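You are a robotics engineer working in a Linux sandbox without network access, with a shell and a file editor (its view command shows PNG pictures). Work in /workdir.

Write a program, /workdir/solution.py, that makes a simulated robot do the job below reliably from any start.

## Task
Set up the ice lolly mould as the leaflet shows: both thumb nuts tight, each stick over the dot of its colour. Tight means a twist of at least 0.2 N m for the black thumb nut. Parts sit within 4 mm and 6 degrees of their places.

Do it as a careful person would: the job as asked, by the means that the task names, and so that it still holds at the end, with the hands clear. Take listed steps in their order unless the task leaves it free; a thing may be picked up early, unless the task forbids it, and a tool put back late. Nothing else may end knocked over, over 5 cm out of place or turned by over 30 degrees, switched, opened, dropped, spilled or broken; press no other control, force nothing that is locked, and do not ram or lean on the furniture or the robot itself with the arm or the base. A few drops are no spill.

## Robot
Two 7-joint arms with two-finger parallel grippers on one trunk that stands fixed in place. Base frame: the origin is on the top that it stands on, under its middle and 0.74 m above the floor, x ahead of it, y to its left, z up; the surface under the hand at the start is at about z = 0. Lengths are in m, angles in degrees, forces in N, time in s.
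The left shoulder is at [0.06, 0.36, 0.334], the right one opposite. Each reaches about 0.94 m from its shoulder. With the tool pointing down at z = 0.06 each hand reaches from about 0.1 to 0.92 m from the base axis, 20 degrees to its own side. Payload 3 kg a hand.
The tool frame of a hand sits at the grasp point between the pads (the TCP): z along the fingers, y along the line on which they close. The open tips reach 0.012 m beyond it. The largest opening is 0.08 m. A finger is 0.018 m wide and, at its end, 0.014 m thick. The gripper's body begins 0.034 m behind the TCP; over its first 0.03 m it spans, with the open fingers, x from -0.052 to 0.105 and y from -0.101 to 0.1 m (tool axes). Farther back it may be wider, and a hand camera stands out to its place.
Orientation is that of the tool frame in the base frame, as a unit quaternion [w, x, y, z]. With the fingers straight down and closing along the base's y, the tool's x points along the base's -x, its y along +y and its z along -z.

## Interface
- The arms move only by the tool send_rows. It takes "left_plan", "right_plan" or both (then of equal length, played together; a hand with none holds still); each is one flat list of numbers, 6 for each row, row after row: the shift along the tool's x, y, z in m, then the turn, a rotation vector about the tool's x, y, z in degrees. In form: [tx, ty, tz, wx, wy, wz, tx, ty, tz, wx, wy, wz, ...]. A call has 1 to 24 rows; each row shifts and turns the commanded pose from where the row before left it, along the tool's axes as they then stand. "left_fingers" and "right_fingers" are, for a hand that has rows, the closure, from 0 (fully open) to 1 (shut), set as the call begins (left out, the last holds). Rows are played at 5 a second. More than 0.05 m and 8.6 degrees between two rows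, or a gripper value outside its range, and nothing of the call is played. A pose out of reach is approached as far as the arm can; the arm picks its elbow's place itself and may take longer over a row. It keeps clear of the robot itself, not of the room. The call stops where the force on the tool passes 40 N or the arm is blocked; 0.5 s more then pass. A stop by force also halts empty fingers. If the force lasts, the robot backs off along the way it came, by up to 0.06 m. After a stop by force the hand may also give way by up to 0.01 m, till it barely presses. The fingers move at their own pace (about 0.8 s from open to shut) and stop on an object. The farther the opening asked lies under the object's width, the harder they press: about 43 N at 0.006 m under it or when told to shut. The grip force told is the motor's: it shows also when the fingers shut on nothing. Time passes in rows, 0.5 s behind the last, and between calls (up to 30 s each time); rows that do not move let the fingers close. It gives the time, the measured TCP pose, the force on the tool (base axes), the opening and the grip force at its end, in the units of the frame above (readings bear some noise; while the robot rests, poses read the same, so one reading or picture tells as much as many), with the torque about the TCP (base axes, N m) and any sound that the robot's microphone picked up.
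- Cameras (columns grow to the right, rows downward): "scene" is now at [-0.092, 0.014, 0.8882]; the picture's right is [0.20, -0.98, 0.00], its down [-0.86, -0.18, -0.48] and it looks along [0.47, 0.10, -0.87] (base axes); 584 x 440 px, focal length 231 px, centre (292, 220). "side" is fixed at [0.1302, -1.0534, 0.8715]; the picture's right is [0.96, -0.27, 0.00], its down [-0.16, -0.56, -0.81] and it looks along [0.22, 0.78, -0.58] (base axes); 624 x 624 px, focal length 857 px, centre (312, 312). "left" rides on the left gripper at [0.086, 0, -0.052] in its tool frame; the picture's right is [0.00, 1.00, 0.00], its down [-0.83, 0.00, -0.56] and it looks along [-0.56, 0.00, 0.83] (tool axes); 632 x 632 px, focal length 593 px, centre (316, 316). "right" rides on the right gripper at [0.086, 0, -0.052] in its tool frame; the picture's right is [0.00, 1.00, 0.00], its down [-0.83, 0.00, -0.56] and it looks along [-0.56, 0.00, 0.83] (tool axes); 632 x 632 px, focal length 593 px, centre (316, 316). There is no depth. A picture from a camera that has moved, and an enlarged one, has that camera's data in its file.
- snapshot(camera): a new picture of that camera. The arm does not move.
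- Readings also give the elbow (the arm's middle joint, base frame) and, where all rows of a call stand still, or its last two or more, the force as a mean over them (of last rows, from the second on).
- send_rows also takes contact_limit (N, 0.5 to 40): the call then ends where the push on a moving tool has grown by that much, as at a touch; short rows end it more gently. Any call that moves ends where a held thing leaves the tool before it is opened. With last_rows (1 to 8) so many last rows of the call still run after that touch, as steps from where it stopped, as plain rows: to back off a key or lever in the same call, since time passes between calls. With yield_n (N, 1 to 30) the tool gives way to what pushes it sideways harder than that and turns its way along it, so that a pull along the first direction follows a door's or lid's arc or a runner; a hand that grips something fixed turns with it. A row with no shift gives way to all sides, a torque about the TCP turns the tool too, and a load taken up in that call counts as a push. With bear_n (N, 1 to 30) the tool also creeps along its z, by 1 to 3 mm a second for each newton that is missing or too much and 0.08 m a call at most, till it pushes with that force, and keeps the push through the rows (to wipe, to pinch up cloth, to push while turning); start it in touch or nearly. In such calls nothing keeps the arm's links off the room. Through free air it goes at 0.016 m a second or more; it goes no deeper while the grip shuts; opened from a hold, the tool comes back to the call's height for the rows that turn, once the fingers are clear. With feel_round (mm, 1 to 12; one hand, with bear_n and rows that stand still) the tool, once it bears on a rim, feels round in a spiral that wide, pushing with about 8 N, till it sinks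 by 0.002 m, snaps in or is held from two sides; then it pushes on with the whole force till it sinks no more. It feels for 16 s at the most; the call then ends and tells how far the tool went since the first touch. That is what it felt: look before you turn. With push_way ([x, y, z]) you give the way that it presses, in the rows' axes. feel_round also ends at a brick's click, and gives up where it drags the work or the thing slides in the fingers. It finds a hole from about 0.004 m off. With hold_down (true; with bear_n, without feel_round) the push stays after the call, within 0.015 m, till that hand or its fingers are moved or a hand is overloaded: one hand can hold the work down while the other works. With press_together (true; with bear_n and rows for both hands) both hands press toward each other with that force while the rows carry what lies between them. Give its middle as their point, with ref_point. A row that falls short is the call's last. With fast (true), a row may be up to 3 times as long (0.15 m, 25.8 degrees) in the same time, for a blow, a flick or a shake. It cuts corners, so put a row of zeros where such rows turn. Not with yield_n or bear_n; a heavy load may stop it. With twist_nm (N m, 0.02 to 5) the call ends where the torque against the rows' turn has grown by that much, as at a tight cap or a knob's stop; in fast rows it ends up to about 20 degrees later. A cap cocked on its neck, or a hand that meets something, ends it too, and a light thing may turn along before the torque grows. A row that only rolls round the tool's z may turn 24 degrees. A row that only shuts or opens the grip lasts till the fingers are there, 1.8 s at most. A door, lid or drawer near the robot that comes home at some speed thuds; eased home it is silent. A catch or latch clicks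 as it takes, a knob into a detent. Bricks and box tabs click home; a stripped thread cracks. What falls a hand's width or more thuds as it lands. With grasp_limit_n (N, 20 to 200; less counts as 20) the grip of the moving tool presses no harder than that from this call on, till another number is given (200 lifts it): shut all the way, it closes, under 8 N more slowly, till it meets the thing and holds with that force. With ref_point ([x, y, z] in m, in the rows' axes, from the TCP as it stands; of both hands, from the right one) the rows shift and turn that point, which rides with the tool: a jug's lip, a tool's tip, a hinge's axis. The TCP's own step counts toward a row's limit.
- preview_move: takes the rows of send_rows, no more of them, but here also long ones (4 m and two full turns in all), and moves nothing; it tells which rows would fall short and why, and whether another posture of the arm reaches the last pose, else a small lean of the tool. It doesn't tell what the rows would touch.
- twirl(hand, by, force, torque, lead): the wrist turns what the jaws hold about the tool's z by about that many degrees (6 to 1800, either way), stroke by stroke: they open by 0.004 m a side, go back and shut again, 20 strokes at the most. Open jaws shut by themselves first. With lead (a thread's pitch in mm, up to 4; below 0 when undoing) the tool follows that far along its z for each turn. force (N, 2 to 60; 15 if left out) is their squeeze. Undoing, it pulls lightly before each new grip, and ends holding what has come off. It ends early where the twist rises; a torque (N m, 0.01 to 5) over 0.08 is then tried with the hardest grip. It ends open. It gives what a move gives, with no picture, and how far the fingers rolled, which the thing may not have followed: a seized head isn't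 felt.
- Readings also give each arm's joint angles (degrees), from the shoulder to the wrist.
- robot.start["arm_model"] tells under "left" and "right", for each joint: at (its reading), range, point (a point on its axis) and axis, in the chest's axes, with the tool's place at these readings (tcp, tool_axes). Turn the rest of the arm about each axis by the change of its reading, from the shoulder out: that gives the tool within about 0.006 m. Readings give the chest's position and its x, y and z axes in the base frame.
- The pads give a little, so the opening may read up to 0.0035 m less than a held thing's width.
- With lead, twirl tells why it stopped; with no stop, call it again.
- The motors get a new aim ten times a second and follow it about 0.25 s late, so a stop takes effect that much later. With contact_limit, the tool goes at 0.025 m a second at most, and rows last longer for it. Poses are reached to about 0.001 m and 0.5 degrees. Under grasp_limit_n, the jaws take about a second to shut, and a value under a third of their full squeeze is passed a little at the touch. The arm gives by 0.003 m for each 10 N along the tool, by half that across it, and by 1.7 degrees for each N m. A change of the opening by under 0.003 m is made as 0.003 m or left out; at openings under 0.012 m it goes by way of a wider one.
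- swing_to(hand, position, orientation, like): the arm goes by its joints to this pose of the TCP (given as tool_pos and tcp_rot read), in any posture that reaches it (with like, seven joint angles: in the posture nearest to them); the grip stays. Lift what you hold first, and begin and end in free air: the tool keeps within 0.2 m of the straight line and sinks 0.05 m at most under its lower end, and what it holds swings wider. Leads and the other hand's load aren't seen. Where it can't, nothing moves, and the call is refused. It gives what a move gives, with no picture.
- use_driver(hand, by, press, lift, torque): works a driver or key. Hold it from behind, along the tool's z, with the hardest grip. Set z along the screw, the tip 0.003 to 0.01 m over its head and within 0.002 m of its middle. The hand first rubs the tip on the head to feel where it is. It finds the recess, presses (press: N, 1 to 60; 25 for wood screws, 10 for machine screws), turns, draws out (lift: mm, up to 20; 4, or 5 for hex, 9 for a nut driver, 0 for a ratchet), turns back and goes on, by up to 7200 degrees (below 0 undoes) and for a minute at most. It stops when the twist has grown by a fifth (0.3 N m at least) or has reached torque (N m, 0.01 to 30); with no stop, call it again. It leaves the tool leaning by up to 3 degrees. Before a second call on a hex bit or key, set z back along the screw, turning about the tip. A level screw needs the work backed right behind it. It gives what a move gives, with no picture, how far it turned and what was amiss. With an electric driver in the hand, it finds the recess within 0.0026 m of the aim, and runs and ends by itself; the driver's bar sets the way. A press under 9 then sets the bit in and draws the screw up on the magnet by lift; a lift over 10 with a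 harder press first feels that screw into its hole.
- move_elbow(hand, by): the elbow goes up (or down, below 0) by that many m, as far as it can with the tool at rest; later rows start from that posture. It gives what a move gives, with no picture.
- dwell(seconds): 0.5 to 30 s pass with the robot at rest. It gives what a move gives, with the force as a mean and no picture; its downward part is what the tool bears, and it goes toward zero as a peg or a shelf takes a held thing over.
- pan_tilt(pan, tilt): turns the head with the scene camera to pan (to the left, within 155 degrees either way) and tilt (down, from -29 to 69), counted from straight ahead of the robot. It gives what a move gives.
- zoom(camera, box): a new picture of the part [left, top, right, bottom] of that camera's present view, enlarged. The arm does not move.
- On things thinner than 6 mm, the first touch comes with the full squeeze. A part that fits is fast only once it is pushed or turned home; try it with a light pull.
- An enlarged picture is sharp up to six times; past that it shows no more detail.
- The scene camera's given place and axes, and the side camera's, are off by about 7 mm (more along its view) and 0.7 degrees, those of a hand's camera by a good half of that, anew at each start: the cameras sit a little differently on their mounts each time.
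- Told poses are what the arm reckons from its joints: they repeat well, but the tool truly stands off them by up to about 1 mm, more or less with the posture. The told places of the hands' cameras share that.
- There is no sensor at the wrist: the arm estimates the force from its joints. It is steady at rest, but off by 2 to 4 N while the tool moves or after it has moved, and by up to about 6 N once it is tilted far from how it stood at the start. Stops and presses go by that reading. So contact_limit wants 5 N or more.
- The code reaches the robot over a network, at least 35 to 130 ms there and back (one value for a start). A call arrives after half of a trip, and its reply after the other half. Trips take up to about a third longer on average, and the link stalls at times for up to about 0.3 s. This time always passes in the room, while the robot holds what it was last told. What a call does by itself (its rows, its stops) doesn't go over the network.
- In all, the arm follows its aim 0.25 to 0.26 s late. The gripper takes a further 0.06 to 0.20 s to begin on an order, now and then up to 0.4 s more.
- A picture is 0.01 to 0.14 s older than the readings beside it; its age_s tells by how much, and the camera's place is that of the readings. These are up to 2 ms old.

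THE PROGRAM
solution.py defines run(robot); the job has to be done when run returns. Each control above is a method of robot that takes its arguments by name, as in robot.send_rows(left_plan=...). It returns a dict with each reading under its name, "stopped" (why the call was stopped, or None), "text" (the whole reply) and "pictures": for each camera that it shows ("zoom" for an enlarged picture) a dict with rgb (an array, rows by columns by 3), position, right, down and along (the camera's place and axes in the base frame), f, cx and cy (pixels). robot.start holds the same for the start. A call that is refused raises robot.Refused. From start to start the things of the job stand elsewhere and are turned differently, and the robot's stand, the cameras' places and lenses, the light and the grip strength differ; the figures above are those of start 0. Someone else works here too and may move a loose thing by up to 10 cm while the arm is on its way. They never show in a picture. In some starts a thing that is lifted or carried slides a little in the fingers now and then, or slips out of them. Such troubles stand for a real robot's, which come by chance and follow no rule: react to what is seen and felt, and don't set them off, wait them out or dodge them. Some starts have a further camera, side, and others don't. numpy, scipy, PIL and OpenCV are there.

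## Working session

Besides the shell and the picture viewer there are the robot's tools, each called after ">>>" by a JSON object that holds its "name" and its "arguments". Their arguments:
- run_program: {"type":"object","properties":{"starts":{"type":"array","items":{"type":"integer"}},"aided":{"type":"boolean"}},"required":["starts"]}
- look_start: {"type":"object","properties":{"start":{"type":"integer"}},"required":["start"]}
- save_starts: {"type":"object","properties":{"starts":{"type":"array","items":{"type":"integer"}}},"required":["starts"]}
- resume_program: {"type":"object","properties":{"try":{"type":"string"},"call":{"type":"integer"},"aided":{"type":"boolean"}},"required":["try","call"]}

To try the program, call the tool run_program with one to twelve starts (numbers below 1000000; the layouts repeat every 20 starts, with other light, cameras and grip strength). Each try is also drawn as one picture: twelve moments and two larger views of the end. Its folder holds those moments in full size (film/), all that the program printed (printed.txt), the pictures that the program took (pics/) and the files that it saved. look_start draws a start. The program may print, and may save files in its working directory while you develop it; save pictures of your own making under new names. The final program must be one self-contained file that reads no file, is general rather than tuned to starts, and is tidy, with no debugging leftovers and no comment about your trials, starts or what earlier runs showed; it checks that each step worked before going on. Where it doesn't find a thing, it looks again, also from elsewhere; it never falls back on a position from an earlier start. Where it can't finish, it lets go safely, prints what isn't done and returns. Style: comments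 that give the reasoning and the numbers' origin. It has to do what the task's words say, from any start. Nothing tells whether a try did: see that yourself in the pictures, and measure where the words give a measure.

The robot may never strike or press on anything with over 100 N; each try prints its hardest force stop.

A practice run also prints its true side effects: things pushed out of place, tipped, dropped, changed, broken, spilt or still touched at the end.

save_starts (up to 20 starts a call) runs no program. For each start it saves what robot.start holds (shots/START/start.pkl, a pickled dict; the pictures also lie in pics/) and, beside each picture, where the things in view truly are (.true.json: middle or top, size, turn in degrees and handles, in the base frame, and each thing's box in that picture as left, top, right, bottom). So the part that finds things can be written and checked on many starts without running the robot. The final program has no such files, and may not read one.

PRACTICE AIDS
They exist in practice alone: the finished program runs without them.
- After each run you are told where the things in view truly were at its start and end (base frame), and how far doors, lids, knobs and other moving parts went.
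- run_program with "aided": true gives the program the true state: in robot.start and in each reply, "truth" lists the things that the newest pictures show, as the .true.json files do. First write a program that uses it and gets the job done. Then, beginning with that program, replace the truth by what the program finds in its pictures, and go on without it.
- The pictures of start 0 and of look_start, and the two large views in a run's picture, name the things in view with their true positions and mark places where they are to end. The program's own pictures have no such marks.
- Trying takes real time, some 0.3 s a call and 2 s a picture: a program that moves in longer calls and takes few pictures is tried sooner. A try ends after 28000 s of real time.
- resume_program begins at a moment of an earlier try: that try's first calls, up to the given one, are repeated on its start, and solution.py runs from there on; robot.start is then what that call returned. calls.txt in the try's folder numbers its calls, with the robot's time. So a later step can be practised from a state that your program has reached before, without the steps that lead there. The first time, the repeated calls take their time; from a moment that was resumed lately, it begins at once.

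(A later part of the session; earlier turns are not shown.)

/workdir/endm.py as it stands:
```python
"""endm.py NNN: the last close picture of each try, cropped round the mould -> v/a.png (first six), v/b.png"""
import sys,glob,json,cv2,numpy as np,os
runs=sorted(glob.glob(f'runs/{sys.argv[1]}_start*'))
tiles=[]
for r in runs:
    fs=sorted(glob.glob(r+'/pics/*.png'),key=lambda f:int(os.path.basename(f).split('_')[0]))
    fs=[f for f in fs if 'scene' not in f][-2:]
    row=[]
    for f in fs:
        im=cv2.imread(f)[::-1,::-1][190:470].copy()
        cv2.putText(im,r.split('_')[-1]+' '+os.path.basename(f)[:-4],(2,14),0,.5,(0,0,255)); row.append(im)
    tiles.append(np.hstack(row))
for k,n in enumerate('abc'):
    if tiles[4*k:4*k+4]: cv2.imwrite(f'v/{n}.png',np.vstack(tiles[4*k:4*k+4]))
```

>>> {"name": "run_program", "arguments": {"starts": [240,241,242,243,244,245,246,247,248,249,250,251]}}

```text
start 240: the program ran to its end; ended at 1836 s after 984 calls; force stops 0; side effects: none; picture: runs/039_start240/film.png
truly, at the start (base frame, m): lolly mould frame middle [0.291, 0.13, 0.056], turned -90.0 degrees; lolly mould cup middle [0.406, 0.235, 0.041], turned -138.0 degrees; lolly stick middle [0.317, -0.189, 0.055], turned -76.0 degrees; lolly mould cup middle [0.184, 0.13, 0.041], turned -27.0 degrees; lolly stick middle [0.38, -0.112, 0.055], turned -76.0 degrees; lolly mould cup middle [0.47, 0.14, 0.041], turned -50.0 degrees; lolly stick middle [0.331, -0.248, 0.055], turned -76.0 degrees; lolly mould cup middle [0.232, 0.587, 0.041], turned -52.0 degrees; lolly stick middle [0.394, -0.17, 0.055], turned -76.0 degrees; lolly mould cup middle [0.149, 0.223, 0.041], turned 168.0 degrees; lolly stick middle [0.409, -0.228, 0.055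], turned -76.0 degrees; lolly mould cup middle [0.531, 0.546, 0.041], turned 179.0 degrees; lolly stick middle [0.302, -0.131, 0.055], turned -76.0 degrees; stick guide bar middle [0.327, -0.313, 0.034], turned 14.0 degrees; black thumb nut middle [0.203, -0.169, 0.028], turned -76.0 degrees; black thumb nut middle [0.223, -0.247, 0.028], turned -76.0 degrees
truly, at the end (base frame, m): lolly mould frame middle [0.291, 0.13, 0.056], turned -90.0 degrees; lolly mould cup middle [0.291, 0.184, 0.05], turned -90.0 degrees; lolly stick middle [0.291, 0.112, 0.09], turned 90.0 degrees; lolly mould cup middle [0.291, 0.148, 0.05], turned -90.0 degrees; lolly stick middle [0.292, 0.183, 0.09], turned 90.0 degrees; lolly mould cup middle [0.29, 0.112, 0.05], turned -90.0 degrees; lolly stick middle [0.291, 0.075, 0.09], turned 90.0 degrees; lolly mould cup middle [0.291, 0.077, 0.05], turned 90.0 degrees; lolly stick middle [0.29, 0.22, 0.09], turned -90.0 degrees; lolly mould cup middle [0.291, 0.22, 0.05], turned 90.0 degrees; lolly stick middle [0.291, 0.149, 0.09], turned 90.0 degrees; lolly mould cup middle [0.291, 0.04, 0.05], turned 90.0 degrees; lolly stick middle [0.29, 0.04, 0.09], turned 89.0 degrees; stick guide bar middle [0.291, 0.13, 0.095], turned 90.0 degrees; black thumb nut middle [0.291, 0.256, 0.107], turned -94.0 degrees; black thumb nut middle [0.29, 0.004, 0.107], turned 89.0 degrees
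Trouble: the cup slipped out of the fingers.
Trouble: the cup slipped out of the fingers.
Trouble: the cup slipped out of the fingers.
Trouble: the cup slipped out of the fingers.
The mould is set up, and both nuts are tight.

start 241: the program ran to its end; ended at 1217 s after 722 calls; force stops 0; side effects: none; picture: runs/039_start241/film.png
truly, at the start (base frame, m): lolly mould frame middle [0.281, -0.211, 0.056], turned -88.0 degrees; lolly mould cup middle [0.122, -0.101, 0.041], turned 158.0 degrees; lolly stick middle [0.34, -0.493, 0.055], turned -78.0 degrees; lolly mould cup middle [0.127, 0.231, 0.041], turned -61.0 degrees; lolly stick middle [0.407, -0.419, 0.055], turned -78.0 degrees; lolly mould cup middle [0.407, -0.252, 0.041], turned 86.0 degrees; lolly stick middle [0.352, -0.552, 0.055], turned -78.0 degrees; lolly mould cup middle [0.524, 0.299, 0.041], turned 100.0 degrees; lolly stick middle [0.419, -0.477, 0.055], turned -78.0 degrees; lolly mould cup middle [0.141, 0.056, 0.041], turned -129.0 degrees; lolly stick middle [0.431, -0.536, 0.055], turned -78.0 degrees; lolly mould cup middle [0.312, 0.335, 0.041], turned 28.0 degrees; lolly stick middle [0.328, -0.435, 0.055], turned -78.0 degrees; stick guide bar middle [0.345, -0.618, 0.034], turned 12.0 degrees; black thumb nut middle [0.228, -0.468, 0.028], turned -78.0 degrees; black thumb nut middle [0.244, -0.547, 0.028], turned -78.0 degrees
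truly, at the end (base frame, m): lolly mould frame middle [0.28, -0.21, 0.056], turned -88.0 degrees; lolly mould cup middle [0.28, -0.193, 0.05], turned -88.0 degrees; lolly stick middle [0.281, -0.229, 0.09], turned -89.0 degrees; lolly mould cup middle [0.279, -0.157, 0.05], turned 92.0 degrees; lolly stick middle [0.283, -0.301, 0.09], turned -89.0 degrees; lolly mould cup middle [0.282, -0.264, 0.05], turned 92.0 degrees; lolly stick middle [0.282, -0.265, 0.09], turned -88.0 degrees; lolly mould cup middle [0.283, -0.301, 0.05], turned 92.0 degrees; lolly stick middle [0.277, -0.12, 0.09], turned -88.0 degrees; lolly mould cup middle [0.281, -0.229, 0.05], turned -88.0 degrees; lolly stick middle [0.28, -0.193, 0.09], turned -87.0 degrees; lolly mould cup middle [0.278, -0.121, 0.05], turned -88.0 degrees; lolly stick middle [0.278, -0.157, 0.09], turned -88.0 degrees; stick guide bar middle [0.28, -0.211, 0.095], turned 92.0 degrees; black thumb nut middle [0.276, -0.084, 0.107], turned 25.0 degrees; black thumb nut middle [0.284, -0.336, 0.107], turned -2.0 degrees
The mould is set up, and both nuts are tight.

start 242: the program ran to its end; ended at 1539 s after 1006 calls; force stops 0; side effects: none; picture: runs/039_start242/film.png
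truly, at the start (base frame, m): lolly mould frame middle [0.315, 0.151, 0.056], turned 5.0 degrees; lolly mould cup middle [0.475, 0.329, 0.041], turned 24.0 degrees; lolly stick middle [0.325, -0.098, 0.055], turned -105.0 degrees; lolly mould cup middle [0.285, 0.53, 0.045], turned -90.0 degrees; lolly stick middle [0.418, -0.06, 0.055], turned -105.0 degrees; lolly mould cup middle [0.286, 0.317, 0.041], turned -90.0 degrees; lolly stick middle [0.31, -0.156, 0.055], turned -105.0 degrees; lolly mould cup middle [0.339, 0.727, 0.041], turned -13.0 degrees; lolly stick middle [0.402, -0.118, 0.055], turned -105.0 degrees; lolly mould cup middle [0.485, 0.726, 0.041], turned 163.0 degrees; lolly stick middle [0.387, -0.176, 0.055], turned -105.0 degrees; lolly mould cup middle [0.513, 0.503, 0.041], turned 158.0 degrees; lolly stick middle [0.341, -0.04, 0.055], turned -105.0 degrees; stick guide bar middle [0.274, -0.211, 0.034], turned -15.0 degrees; black thumb nut middle [0.236, -0.025, 0.028], turned -105.0 degrees; black thumb nut middle [0.215, -0.102, 0.028], turned -105.0 degrees
truly, at the end (base frame, m): lolly mould frame middle [0.315, 0.15, 0.056], turned 6.0 degrees; lolly mould cup middle [0.333, 0.152, 0.05], turned 6.0 degrees; lolly stick middle [0.332, 0.152, 0.09], turned 6.0 degrees; lolly mould cup middle [0.261, 0.144, 0.05], turned -174.0 degrees; lolly stick middle [0.404, 0.16, 0.09], turned -174.0 degrees; lolly mould cup middle [0.226, 0.141, 0.05], turned -174.0 degrees; lolly stick middle [0.368, 0.157, 0.09], turned -174.0 degrees; lolly mould cup middle [0.404, 0.16, 0.05], turned -174.0 degrees; lolly stick middle [0.225, 0.141, 0.09], turned 6.0 degrees; lolly mould cup middle [0.368, 0.156, 0.05], turned 6.0 degrees; lolly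 stick middle [0.296, 0.149, 0.09], turned 6.0 degrees; lolly mould cup middle [0.297, 0.148, 0.05], turned 6.0 degrees; lolly stick middle [0.261, 0.144, 0.09], turned 6.0 degrees; stick guide bar middle [0.315, 0.15, 0.095], turned -174.0 degrees; black thumb nut middle [0.19, 0.137, 0.107], turned 66.0 degrees; black thumb nut middle [0.44, 0.164, 0.107], turned 93.0 degrees
The mould is set up, and both nuts are tight.

start 243: the program ran to its end; ended at 2073 s after 1205 calls; force stops 2, the hardest at 44 N; side effects: none; picture: runs/039_start243/film.png
truly, at the start (base frame, m): lolly mould frame middle [0.22, 0.016, 0.056], turned 16.0 degrees; lolly mould cup middle [0.33, 0.531, 0.041], turned 74.0 degrees; lolly stick middle [0.335, -0.237, 0.055], turned -84.0 degrees; lolly mould cup middle [0.285, 0.33, 0.045], turned -90.0 degrees; lolly stick middle [0.408, -0.169, 0.055], turned -84.0 degrees; lolly mould cup middle [0.438, -0.046, 0.041], turned -154.0 degrees; lolly stick middle [0.341, -0.296, 0.055], turned -84.0 degrees; lolly mould cup middle [0.224, 0.158, 0.041], turned -101.0 degrees; lolly stick middle [0.415, -0.228, 0.055], turned -84.0 degrees; lolly mould cup middle [0.405, 0.33, 0.045], turned -90.0 degrees; lolly stick middle [0.421, -0.288, 0.055], turned -84.0 degrees; lolly mould cup middle [0.458, 0.023, 0.041], turned -110.0 degrees; lolly stick middle [0.329, -0.177, 0.055], turned -84.0 degrees; stick guide bar middle [0.328, -0.361, 0.034], turned 6.0 degrees; black thumb nut middle [0.226, -0.201, 0.028], turned -84.0 degrees; black thumb nut middle [0.234, -0.28, 0.028], turned -84.0 degrees
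truly, at the end (base frame, m): lolly mould frame middle [0.22, 0.014, 0.056], turned 16.0 degrees; lolly mould cup middle [0.133, -0.009, 0.05], turned 16.0 degrees; lolly stick middle [0.132, -0.009, 0.09], turned -165.0 degrees; lolly mould cup middle [0.168, 0.0, 0.05], turned -165.0 degrees; lolly stick middle [0.167, 0.0, 0.09], turned 16.0 degrees; lolly mould cup middle [0.272, 0.029, 0.05], turned 15.0 degrees; lolly stick middle [0.271, 0.029, 0.09], turned -164.0 degrees; lolly mould cup middle [0.237, 0.019, 0.05], turned -164.0 degrees; lolly stick middle [0.237, 0.02, 0.09], turned 14.0 degrees; lolly mould cup middle [0.306, 0.039, 0.05], turned 15.0 degrees; lolly stick middle [0.202, 0.009, 0.09], turned 15.0 degrees; lolly mould cup middle [0.203, 0.009, 0.05], turned 16.0 degrees; lolly stick middle [0.306, 0.039, 0.09], turned -164.0 degrees; stick guide bar middle [0.219, 0.015, 0.095], turned -165.0 degrees; black thumb nut middle [0.098, -0.019, 0.107], turned 64.0 degrees; black thumb nut middle [0.341, 0.048, 0.107], turned 78.0 degrees
Trouble: the cup slipped out of the fingers.
Trouble: the pink stick does not go in.
Trouble: the left arm fell short: the pose is out of its reach.
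Trouble: the left arm fell short: the pose is out of its reach.
Trouble: the left arm fell short: stopped in row 4 (left hand): the force on the tool passed its limit at 40 N (the readings are from after the stop); the commanded pose is now the measured one.
The mould is set up, and both nuts are tight.

start 244: the program ran to its end; ended at 1301 s after 777 calls; force stops 0; side effects: none; picture: runs/039_start244/film.png
truly, at the start (base frame, m): lolly mould frame middle [0.254, -0.137, 0.056], turned -7.0 degrees; lolly mould cup middle [0.435, 0.319, 0.041], turned -103.0 degrees; lolly stick middle [0.348, -0.403, 0.055], turned -111.0 degrees; lolly mould cup middle [0.175, 0.055, 0.041], turned -91.0 degrees; lolly stick middle [0.444, -0.375, 0.055], turned -111.0 degrees; lolly mould cup middle [0.103, -0.014, 0.041], turned -86.0 degrees; lolly stick middle [0.327, -0.46, 0.055], turned -111.0 degrees; lolly mould cup middle [0.333, 0.35, 0.041], turned -166.0 degrees; lolly stick middle [0.423, -0.431, 0.055], turned -111.0 degrees; lolly mould cup middle [0.405, 0.13, 0.045], turned -90.0 degrees; lolly stick middle [0.402, -0.488, 0.055], turned -111.0 degrees; lolly mould cup middle [0.459, -0.13, 0.041], turned -97.0 degrees; lolly stick middle [0.369, -0.347, 0.055], turned -111.0 degrees; stick guide bar middle [0.286, -0.511, 0.034], turned -21.0 degrees; black thumb nut middle [0.266, -0.322, 0.028], turned -111.0 degrees; black thumb nut middle [0.238, -0.397, 0.028], turned -111.0 degrees
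truly, at the end (base frame, m): lolly mould frame middle [0.253, -0.133, 0.056], turned -9.0 degrees; lolly mould cup middle [0.164, -0.119, 0.05], turned -9.0 degrees; lolly stick middle [0.164, -0.118, 0.09], turned -9.0 degrees; lolly mould cup middle [0.307, -0.141, 0.05], turned 171.0 degrees; lolly stick middle [0.342, -0.147, 0.09], turned 172.0 degrees; lolly mould cup middle [0.27, -0.136, 0.05], turned -9.0 degrees; lolly stick middle [0.235, -0.13, 0.09], turned -8.0 degrees; lolly mould cup middle [0.342, -0.147, 0.05], turned 171.0 degrees; lolly stick middle [0.27, -0.136, 0.09], turned -8.0 degrees; lolly mould cup middle [0.235, -0.13, 0.05], turned 171.0 degrees; lolly stick middle [0.306, -0.142, 0.09], turned -9.0 degrees; lolly mould cup middle [0.2, -0.125, 0.05], turned -9.0 degrees; lolly stick middle [0.199, -0.124, 0.09], turned 171.0 degrees; stick guide bar middle [0.253, -0.133, 0.095], turned -9.0 degrees; black thumb nut middle [0.128, -0.113, 0.107], turned -77.0 degrees; black thumb nut middle [0.377, -0.153, 0.107], turned -143.0 degrees
The mould is set up, and both nuts are tight.

start 245: the program ran to its end; ended at 1339 s after 743 calls; force stops 1, the hardest at 40 N; side effects: none; picture: runs/039_start245/film.png
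truly, at the start (base frame, m): lolly mould frame middle [0.201, 0.149, 0.056], turned -172.0 degrees; lolly mould cup middle [0.263, 0.37, 0.041], turned 160.0 degrees; lolly stick middle [0.313, -0.087, 0.055], turned -89.0 degrees; lolly mould cup middle [0.307, 0.528, 0.045], turned -90.0 degrees; lolly stick middle [0.391, -0.025, 0.055], turned -89.0 degrees; lolly mould cup middle [0.466, 0.212, 0.041], turned -124.0 degrees; lolly stick middle [0.314, -0.147, 0.055], turned -89.0 degrees; lolly mould cup middle [0.153, 0.486, 0.041], turned 105.0 degrees; lolly stick middle [0.392, -0.085, 0.055], turned -89.0 degrees; lolly mould cup middle [0.356, 0.332, 0.041], turned -120.0 degrees; lolly stick middle [0.394, -0.145, 0.055], turned -89.0 degrees; lolly mould cup middle [0.321, 0.687, 0.041], turned -167.0 degrees; lolly stick middle [0.311, -0.027, 0.055], turned -89.0 degrees; stick guide bar middle [0.295, -0.21, 0.034], turned 1.0 degrees; black thumb nut middle [0.207, -0.042, 0.028], turned -89.0 degrees; black thumb nut middle [0.208, -0.122, 0.028], turned -89.0 degrees
truly, at the end (base frame, m): lolly mould frame middle [0.2, 0.147, 0.056], turned -172.0 degrees; lolly mould cup middle [0.147, 0.139, 0.05], turned -172.0 degrees; lolly stick middle [0.289, 0.16, 0.09], turned 8.0 degrees; lolly mould cup middle [0.289, 0.159, 0.05], turned -172.0 degrees; lolly stick middle [0.111, 0.134, 0.09], turned 8.0 degrees; lolly mould cup middle [0.182, 0.144, 0.05], turned 8.0 degrees; lolly stick middle [0.147, 0.139, 0.09], turned -172.0 degrees; lolly mould cup middle [0.111, 0.134, 0.05], turned 8.0 degrees; lolly stick middle [0.183, 0.144, 0.09], turned 8.0 degrees; lolly mould cup middle [0.218, 0.149, 0.05], turned -172.0 degrees; lolly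 stick middle [0.218, 0.15, 0.09], turned 8.0 degrees; lolly mould cup middle [0.254, 0.154, 0.05], turned -172.0 degrees; lolly stick middle [0.254, 0.154, 0.09], turned 8.0 degrees; stick guide bar middle [0.201, 0.147, 0.095], turned 8.0 degrees; black thumb nut middle [0.075, 0.129, 0.107], turned -121.0 degrees; black thumb nut middle [0.325, 0.164, 0.107], turned -37.0 degrees
The mould is set up, and both nuts are tight.

start 246: the program ran to its end; ended at 2403 s after 1128 calls; force stops 0; side effects: none; picture: runs/039_start246/film.png
truly, at the start (base frame, m): lolly mould frame middle [0.35, 0.23, 0.056], turned -90.0 degrees; lolly mould cup middle [0.528, 0.547, 0.041], turned -78.0 degrees; lolly stick middle [0.331, -0.063, 0.055], turned -100.0 degrees; lolly mould cup middle [0.399, 0.74, 0.041], turned -69.0 degrees; lolly stick middle [0.42, -0.017, 0.055], turned -100.0 degrees; lolly mould cup middle [0.18, 0.453, 0.041], turned 145.0 degrees; lolly stick middle [0.321, -0.122, 0.055], turned -100.0 degrees; lolly mould cup middle [0.153, 0.69, 0.041], turned -56.0 degrees; lolly stick middle [0.41, -0.076, 0.055], turned -100.0 degrees; lolly mould cup middle [0.222, 0.2, 0.041], turned 46.0 degrees; lolly stick middle [0.4, -0.135, 0.055], turned -100.0 degrees; lolly mould cup middle [0.477, 0.202, 0.041], turned -22.0 degrees; lolly stick middle [0.341, -0.004, 0.055], turned -100.0 degrees; stick guide bar middle [0.291, -0.18, 0.034], turned -10.0 degrees; black thumb nut middle [0.236, 0.002, 0.028], turned -100.0 degrees; black thumb nut middle [0.222, -0.077, 0.028], turned -100.0 degrees
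truly, at the end (base frame, m): lolly mould frame middle [0.349, 0.231, 0.056], turned -91.0 degrees; lolly mould cup middle [0.347, 0.176, 0.05], turned 89.0 degrees; lolly stick middle [0.352, 0.321, 0.09], turned 88.0 degrees; lolly mould cup middle [0.346, 0.14, 0.05], turned 89.0 degrees; lolly stick middle [0.351, 0.285, 0.09], turned 88.0 degrees; lolly mould cup middle [0.348, 0.212, 0.05], turned -92.0 degrees; lolly stick middle [0.349, 0.249, 0.09], turned -92.0 degrees; lolly mould cup middle [0.35, 0.321, 0.05], turned 89.0 degrees; lolly stick middle [0.348, 0.213, 0.09], turned -92.0 degrees; lolly mould cup middle [0.349, 0.248, 0.05], turned 89.0 degrees; lolly stick middle [0.347, 0.177, 0.09], turned -92.0 degrees; lolly mould cup middle [0.349, 0.284, 0.05], turned -91.0 degrees; lolly stick middle [0.347, 0.142, 0.09], turned 88.0 degrees; stick guide bar middle [0.349, 0.231, 0.095], turned 88.0 degrees; black thumb nut middle [0.352, 0.357, 0.107], turned 97.0 degrees; black thumb nut middle [0.346, 0.105, 0.107], turned -144.0 degrees
Trouble: the cup slipped out of the fingers.
Trouble: the cup slipped out of the fingers.
Trouble: no loose cup was found.
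Trouble: no loose cup was found.
The mould is set up, and both nuts are tight.

start 247: the program ran to its end; ended at 1341 s after 841 calls; force stops 0; side effects: none; picture: runs/039_start247/film.png
truly, at the start (base frame, m): lolly mould frame middle [0.297, 0.0, 0.056], turned -93.0 degrees; lolly mould cup middle [0.15, 0.147, 0.041], turned -176.0 degrees; lolly stick middle [0.37, -0.268, 0.055], turned -89.0 degrees; lolly mould cup middle [0.16, 0.046, 0.041], turned -25.0 degrees; lolly stick middle [0.449, -0.207, 0.055], turned -89.0 degrees; lolly mould cup middle [0.472, 0.004, 0.041], turned -3.0 degrees; lolly stick middle [0.371, -0.328, 0.055], turned -89.0 degrees; lolly mould cup middle [0.468, 0.522, 0.041], turned 36.0 degrees; lolly stick middle [0.45, -0.267, 0.055], turned -89.0 degrees; lolly mould cup middle [0.509, 0.289, 0.041], turned -169.0 degrees; lolly stick middle [0.451, -0.327, 0.055], turned -89.0 degrees; lolly mould cup middle [0.441, -0.072, 0.041], turned 7.0 degrees; lolly stick middle [0.369, -0.208, 0.055], turned -89.0 degrees; stick guide bar middle [0.352, -0.391, 0.034], turned 1.0 degrees; black thumb nut middle [0.265, -0.222, 0.028], turned -89.0 degrees; black thumb nut middle [0.266, -0.302, 0.028], turned -89.0 degrees
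truly, at the end (base frame, m): lolly mould frame middle [0.294, -0.002, 0.056], turned -93.0 degrees; lolly mould cup middle [0.289, -0.092, 0.05], turned -93.0 degrees; lolly stick middle [0.294, -0.02, 0.09], turned 87.0 degrees; lolly mould cup middle [0.291, -0.056, 0.05], turned -93.0 degrees; lolly stick middle [0.289, -0.092, 0.09], turned -93.0 degrees; lolly mould cup middle [0.293, -0.021, 0.05], turned -93.0 degrees; lolly stick middle [0.296, 0.016, 0.09], turned -94.0 degrees; lolly mould cup middle [0.295, 0.016, 0.05], turned -93.0 degrees; lolly stick middle [0.3, 0.088, 0.09], turned -93.0 degrees; lolly mould cup middle [0.299, 0.087, 0.05], turned 87.0 degrees; lolly stick middle [0.291, -0.056, 0.09], turned -93.0 degrees; lolly mould cup middle [0.297, 0.052, 0.05], turned -93.0 degrees; lolly stick middle [0.298, 0.052, 0.09], turned 87.0 degrees; stick guide bar middle [0.294, -0.002, 0.095], turned 87.0 degrees; black thumb nut middle [0.301, 0.123, 0.107], turned 7.0 degrees; black thumb nut middle [0.287, -0.128, 0.107], turned -120.0 degrees
The mould is set up, and both nuts are tight.

start 248: the program ran to its end; ended at 1276 s after 739 calls; force stops 0; side effects: none; picture: runs/039_start248/film.png
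truly, at the start (base frame, m): lolly mould frame middle [0.31, 0.203, 0.056], turned -91.0 degrees; lolly mould cup middle [0.285, 0.61, 0.045], turned -90.0 degrees; lolly stick middle [0.33, -0.092, 0.055], turned -93.0 degrees; lolly mould cup middle [0.353, 0.7, 0.041], turned -101.0 degrees; lolly stick middle [0.413, -0.036, 0.055], turned -93.0 degrees; lolly mould cup middle [0.436, 0.238, 0.041], turned 19.0 degrees; lolly stick middle [0.327, -0.152, 0.055], turned -93.0 degrees; lolly mould cup middle [0.439, 0.311, 0.041], turned 40.0 degrees; lolly stick middle [0.41, -0.096, 0.055], turned -93.0 degrees; lolly mould cup middle [0.405, 0.53, 0.045], turned -90.0 degrees; lolly stick middle [0.407, -0.156, 0.055], turned -93.0 degrees; lolly mould cup middle [0.405, 0.45, 0.045], turned -90.0 degrees; lolly stick middle [0.334, -0.032, 0.055], turned -93.0 degrees; stick guide bar middle [0.304, -0.213, 0.034], turned -3.0 degrees; black thumb nut middle [0.228, -0.039, 0.028], turned -93.0 degrees; black thumb nut middle [0.224, -0.119, 0.028], turned -93.0 degrees
truly, at the end (base frame, m): lolly mould frame middle [0.31, 0.202, 0.056], turned -91.0 degrees; lolly mould cup middle [0.311, 0.184, 0.05], turned 89.0 degrees; lolly stick middle [0.312, 0.293, 0.09], turned -91.0 degrees; lolly mould cup middle [0.31, 0.113, 0.05], turned -91.0 degrees; lolly stick middle [0.311, 0.257, 0.09], turned -91.0 degrees; lolly mould cup middle [0.312, 0.292, 0.05], turned 90.0 degrees; lolly stick middle [0.312, 0.221, 0.09], turned 89.0 degrees; lolly mould cup middle [0.312, 0.256, 0.05], turned 89.0 degrees; lolly stick middle [0.311, 0.184, 0.09], turned 89.0 degrees; lolly mould cup middle [0.311, 0.221, 0.05], turned 89.0 degrees; lolly stick middle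 [0.311, 0.149, 0.09], turned 89.0 degrees; lolly mould cup middle [0.31, 0.148, 0.05], turned 89.0 degrees; lolly stick middle [0.31, 0.113, 0.09], turned 89.0 degrees; stick guide bar middle [0.311, 0.203, 0.095], turned 89.0 degrees; black thumb nut middle [0.312, 0.328, 0.107], turned -175.0 degrees; black thumb nut middle [0.309, 0.076, 0.107], turned -157.0 degrees
Trouble: the left arm fell short: the pose is out of its reach.
The mould is set up, and both nuts are tight.

start 249: the program ran to its end; ended at 1298 s after 771 calls; force stops 0; side effects: none; picture: runs/039_start249/film.png
truly, at the start (base frame, m): lolly mould frame middle [0.268, -0.126, 0.056], turned -179.0 degrees; lolly mould cup middle [0.168, 0.021, 0.041], turned -75.0 degrees; lolly stick middle [0.346, -0.405, 0.055], turned -106.0 degrees; lolly mould cup middle [0.398, -0.001, 0.041], turned 162.0 degrees; lolly stick middle [0.44, -0.37, 0.055], turned -106.0 degrees; lolly mould cup middle [0.182, 0.206, 0.041], turned 3.0 degrees; lolly stick middle [0.329, -0.462, 0.055], turned -106.0 degrees; lolly mould cup middle [0.537, 0.409, 0.041], turned -3.0 degrees; lolly stick middle [0.423, -0.427, 0.055], turned -106.0 degrees; lolly mould cup middle [0.272, 0.02, 0.041], turned 89.0 degrees; lolly stick middle [0.406, -0.485, 0.055], turned -106.0 degrees; lolly mould cup middle [0.469, -0.05, 0.041], turned -5.0 degrees; lolly stick middle [0.363, -0.347, 0.055], turned -106.0 degrees; stick guide bar middle [0.293, -0.517, 0.034], turned -16.0 degrees; black thumb nut middle [0.259, -0.33, 0.028], turned -106.0 degrees; black thumb nut middle [0.236, -0.407, 0.028], turned -106.0 degrees
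truly, at the end (base frame, m): lolly mould frame middle [0.266, -0.123, 0.056], turned 180.0 degrees; lolly mould cup middle [0.176, -0.123, 0.05], turned 0.0 degrees; lolly stick middle [0.248, -0.124, 0.09], turned -1.0 degrees; lolly mould cup middle [0.212, -0.123, 0.05], turned 180.0 degrees; lolly stick middle [0.32, -0.124, 0.09], turned 179.0 degrees; lolly mould cup middle [0.355, -0.123, 0.05], turned 0.0 degrees; lolly stick middle [0.213, -0.123, 0.09], turned -1.0 degrees; lolly mould cup middle [0.248, -0.124, 0.05], turned 0.0 degrees; lolly stick middle [0.356, -0.125, 0.09], turned -1.0 degrees; lolly mould cup middle [0.32, -0.123, 0.05], turned 0.0 degrees; lolly stick middle [0.284, -0.124, 0.09], turned 179.0 degrees; lolly mould cup middle [0.284, -0.124, 0.05], turned 0.0 degrees; lolly stick middle [0.177, -0.122, 0.09], turned -180.0 degrees; stick guide bar middle [0.266, -0.123, 0.095], turned 0.0 degrees; black thumb nut middle [0.14, -0.123, 0.107], turned -57.0 degrees; black thumb nut middle [0.392, -0.124, 0.107], turned 140.0 degrees
The mould is set up, and both nuts are tight.

start 250: the program ran to its end; ended at 1234 s after 745 calls; force stops 0; side effects: none; picture: runs/039_start250/film.png
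truly, at the start (base frame, m): lolly mould frame middle [0.234, 0.119, 0.056], turned -132.0 degrees; lolly mould cup middle [0.322, 0.605, 0.041], turned 92.0 degrees; lolly stick middle [0.384, -0.144, 0.055], turned -90.0 degrees; lolly mould cup middle [0.285, 0.43, 0.045], turned -90.0 degrees; lolly stick middle [0.463, -0.083, 0.055], turned -90.0 degrees; lolly mould cup middle [0.44, 0.271, 0.041], turned -22.0 degrees; lolly stick middle [0.384, -0.204, 0.055], turned -90.0 degrees; lolly mould cup middle [0.418, 0.633, 0.041], turned 0.0 degrees; lolly stick middle [0.464, -0.143, 0.055], turned -90.0 degrees; lolly mould cup middle [0.431, 0.152, 0.041], turned 67.0 degrees; lolly stick middle [0.464, -0.203, 0.055], turned -90.0 degrees; lolly mould cup middle [0.447, 0.016, 0.041], turned 69.0 degrees; lolly stick middle [0.383, -0.084, 0.055], turned -90.0 degrees; stick guide bar middle [0.364, -0.267, 0.034], turned 0.0 degrees; black thumb nut middle [0.278, -0.097, 0.028], turned -90.0 degrees; black thumb nut middle [0.279, -0.177, 0.028], turned -90.0 degrees
truly, at the end (base frame, m): lolly mould frame middle [0.235, 0.118, 0.056], turned -132.0 degrees; lolly mould cup middle [0.199, 0.078, 0.05], turned -132.0 degrees; lolly stick middle [0.295, 0.183, 0.09], turned 48.0 degrees; lolly mould cup middle [0.224, 0.104, 0.05], turned 48.0 degrees; lolly stick middle [0.175, 0.051, 0.09], turned 48.0 degrees; lolly mould cup middle [0.271, 0.158, 0.05], turned -132.0 degrees; lolly stick middle [0.247, 0.131, 0.09], turned 48.0 degrees; lolly mould cup middle [0.175, 0.05, 0.05], turned -132.0 degrees; lolly stick middle [0.223, 0.104, 0.09], turned -132.0 degrees; lolly mould cup middle [0.247, 0.132, 0.05], turned 48.0 degrees; lolly stick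 middle [0.199, 0.078, 0.09], turned 48.0 degrees; lolly mould cup middle [0.295, 0.185, 0.05], turned -132.0 degrees; lolly stick middle [0.272, 0.157, 0.09], turned 48.0 degrees; stick guide bar middle [0.235, 0.117, 0.095], turned 48.0 degrees; black thumb nut middle [0.32, 0.211, 0.107], turned -52.0 degrees; black thumb nut middle [0.151, 0.024, 0.107], turned 99.0 degrees
The mould is set up, and both nuts are tight.

start 251: the program ran to its end; ended at 2065 s after 1238 calls; force stops 0; side effects: none; picture: runs/039_start251/film.png
truly, at the start (base frame, m): lolly mould frame middle [0.262, -0.105, 0.056], turned -149.0 degrees; lolly mould cup middle [0.094, 0.103, 0.041], turned 73.0 degrees; lolly stick middle [0.345, -0.382, 0.055], turned -85.0 degrees; lolly mould cup middle [0.146, 0.222, 0.041], turned -40.0 degrees; lolly stick middle [0.419, -0.315, 0.055], turned -85.0 degrees; lolly mould cup middle [0.377, 0.065, 0.041], turned 177.0 degrees; lolly stick middle [0.35, -0.441, 0.055], turned -85.0 degrees; lolly mould cup middle [0.548, 0.319, 0.041], turned 20.0 degrees; lolly stick middle [0.425, -0.375, 0.055], turned -85.0 degrees; lolly mould cup middle [0.237, 0.44, 0.041], turned -58.0 degrees; lolly stick middle [0.43, -0.435, 0.055], turned -85.0 degrees; lolly mould cup middle [0.382, 0.423, 0.041], turned 158.0 degrees; lolly stick middle [0.34, -0.322, 0.055], turned -85.0 degrees; stick guide bar middle [0.335, -0.506, 0.034], turned 5.0 degrees; black thumb nut middle [0.236, -0.344, 0.028], turned -85.0 degrees; black thumb nut middle [0.243, -0.423, 0.028], turned -85.0 degrees
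truly, at the end (base frame, m): lolly mould frame middle [0.259, -0.101, 0.056], turned -149.0 degrees; lolly mould cup middle [0.336, -0.054, 0.05], turned 31.0 degrees; lolly stick middle [0.244, -0.111, 0.09], turned 32.0 degrees; lolly mould cup middle [0.275, -0.092, 0.05], turned 32.0 degrees; lolly stick middle [0.306, -0.074, 0.09], turned 32.0 degrees; lolly mould cup middle [0.305, -0.073, 0.05], turned 31.0 degrees; lolly stick middle [0.214, -0.129, 0.09], turned 31.0 degrees; lolly mould cup middle [0.182, -0.148, 0.05], turned -148.0 degrees; lolly stick middle [0.337, -0.055, 0.09], turned 32.0 degrees; lolly mould cup middle [0.244, -0.11, 0.05], turned 31.0 degrees; lolly stick middle [0.276, -0.093, 0.09], turned 31.0 degrees; lolly mould cup middle [0.213, -0.129, 0.05], turned 31.0 degrees; lolly stick middle [0.184, -0.149, 0.09], turned 32.0 degrees; stick guide bar middle [0.26, -0.102, 0.095], turned 31.0 degrees; black thumb nut middle [0.151, -0.167, 0.107], turned -109.0 degrees; black thumb nut middle [0.367, -0.036, 0.107], turned 156.0 degrees
Trouble: the cup slipped out of the fingers.
Trouble: the right arm fell short: the pose is out of its reach.
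Trouble: the right arm fell short: the pose is out of its reach.
Trouble: the thumb nut has slid in the fingers.
Trouble: the pink stick slipped out of the fingers.
Trouble: the green stick slipped out of the fingers.
The mould is set up, and both nuts are tight.
```

```bash
cd /workdir && cmp final.py solution.py; python3 endm.py 039; grep -n -i "stop\|limit" runs/039_start243/calls.txt | head; head -3 runs/039_start243/calls.txt
```

```text
1 0.8 s send_rows
2 1.8 s send_rows
3 4.2 s swing_to
```

View /workdir/v/a.png

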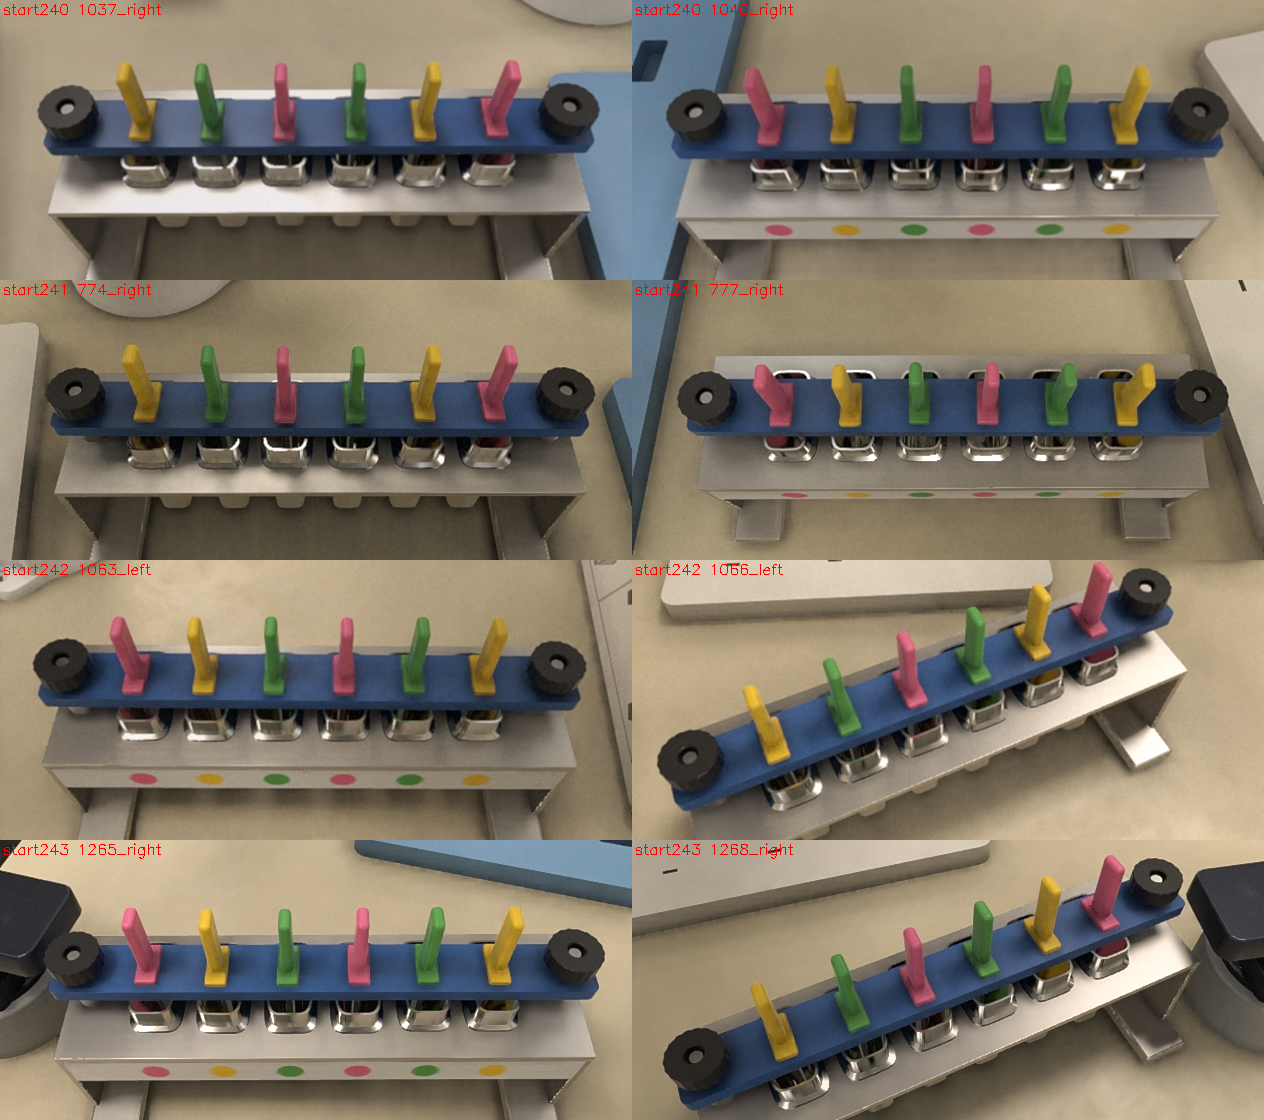

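View /workdir/v/b.png

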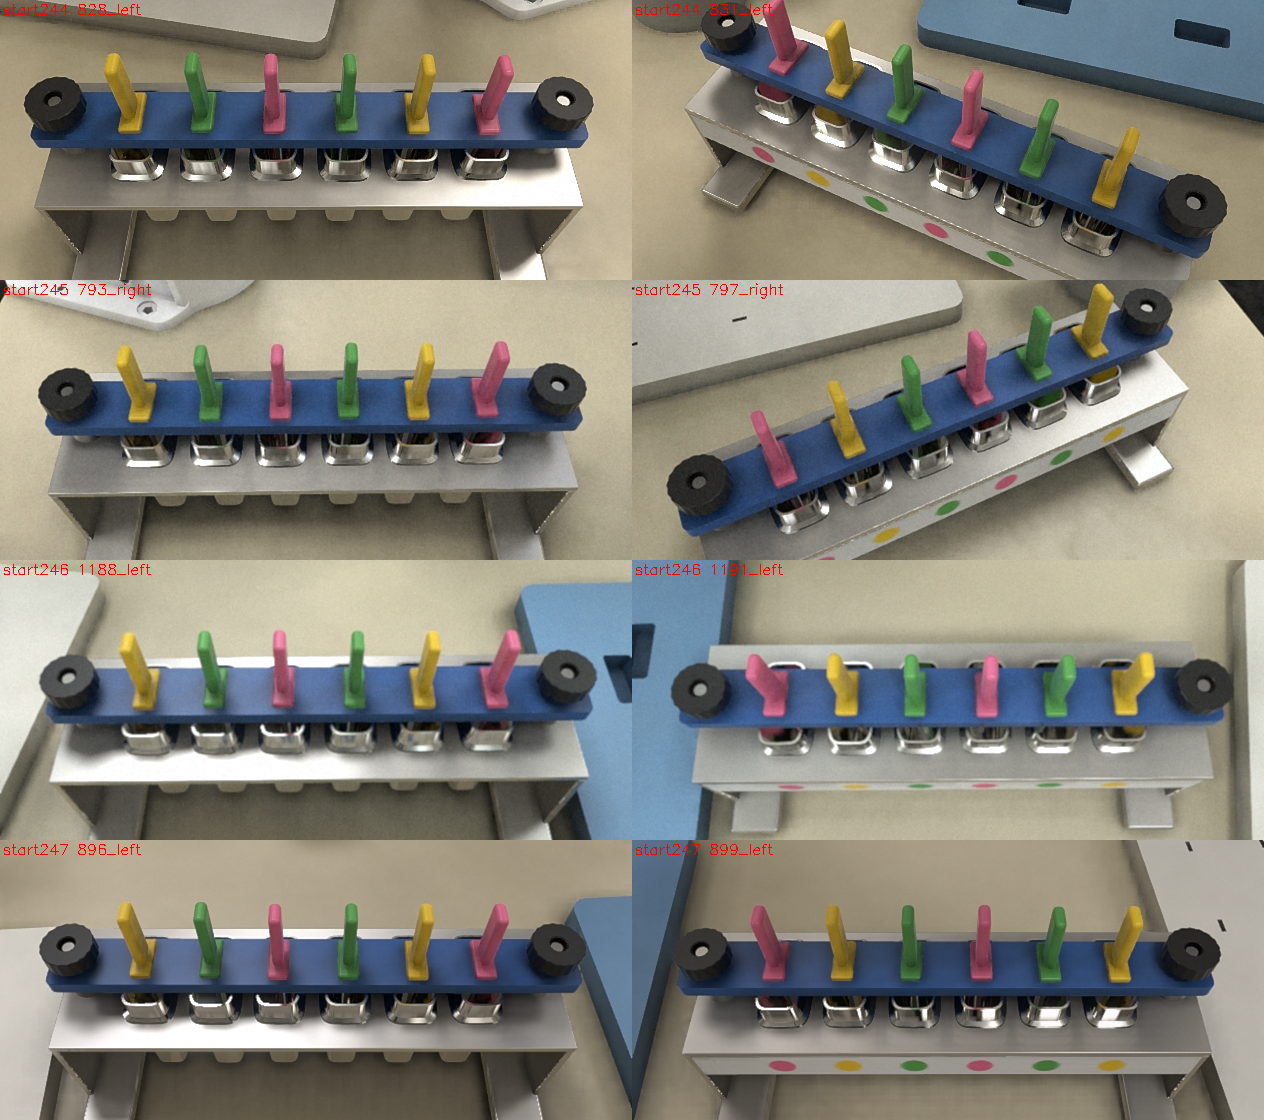

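View /workdir/v/c.png

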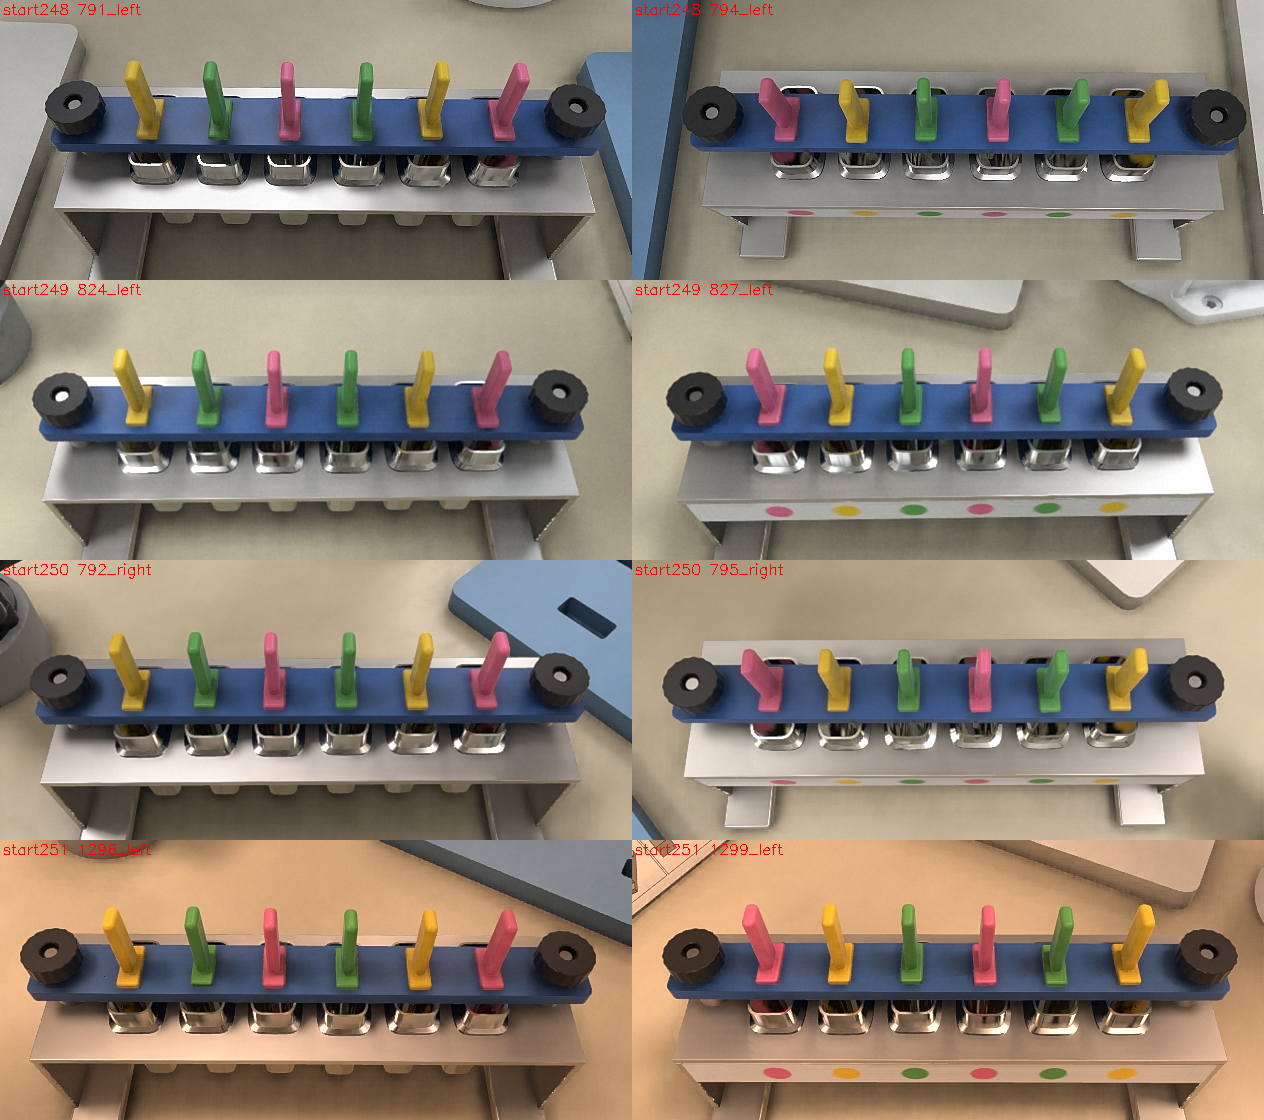

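```bash
cd /workdir && grep twirl runs/039_start243/calls.txt | tail -1; ls runs/039_start243/film; ls runs/039_start243/pics | grep png | sort -n | awk -F_ '$1>780' | sed 's/.png//; s/_left/L/; s/_right/R/; s/_scene/S/' | tr '\n' ' '
```

```text
670 1446.9 s twirl
00_0s.png
01_51s.png
02_117s.png
03_181s.png
04_280s.png
05_463s.png
06_717s.png
07_894s.png
08_1114s.png
09_1378s.png
10_1694s.png
11_2073s.png
781L 784L 787L 790L 793L 796L 802L 805L 809L 812L 815L 818L 821L 827L 830L 833L 836L 839L 842L 845L 851L 854L 857L 860L 863L 866L 869L 875L 878L 881L 884L 887L 890L 893L 901L 904L 908L 911L 919L 922L 925L 928L 931L 934L 937L 940L 943L 946L 952L 960L 963L 966L 969L 972L 975L 978L 981L 986L 990L 993L 996L 999L 1002L 1005L 1012L 1018R 1021R 1024R 1032L 1035L 1039L 1045L 1048L 1056L 1065R 1068R 1072R 1077R 1080R 1087R 1091R 1095R 1099R 1102R 1106R 1113R 1116R 1119R 1128R 1138L 1141L 1145L 1150L 1153L 1156L 1164L 1168L 1171L 1175L 1180L 1183L 1191L 1197R 1200R 1205R 1211R 1214R 1222R 1230L 1233L 1237L 1242L 1245L 1248L 1251L 1259L 1265R 1268R 
```

```bash
cd /workdir && python3 - <<'EOF'
import cv2,numpy as np,glob,json
ims=[]
for n in (901,904,908,911,919,922,928,937,946,952,960,969,981,986,990,996,1005,1012,1018,1024,1032,1035,1039,1045):
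    f=glob.glob(f'runs/039_start243/pics/{n}_*.png')[0]
    im=cv2.resize(cv2.imread(f),(230,230)); cv2.putText(im,str(n),(4,16),0,.6,(0,0,255),2); ims.append(im)
cv2.imwrite('v/a.png',np.vstack([np.hstack(ims[i:i+6]) for i in range(0,24,6)]))
EOF
```

```text
(no output)
```

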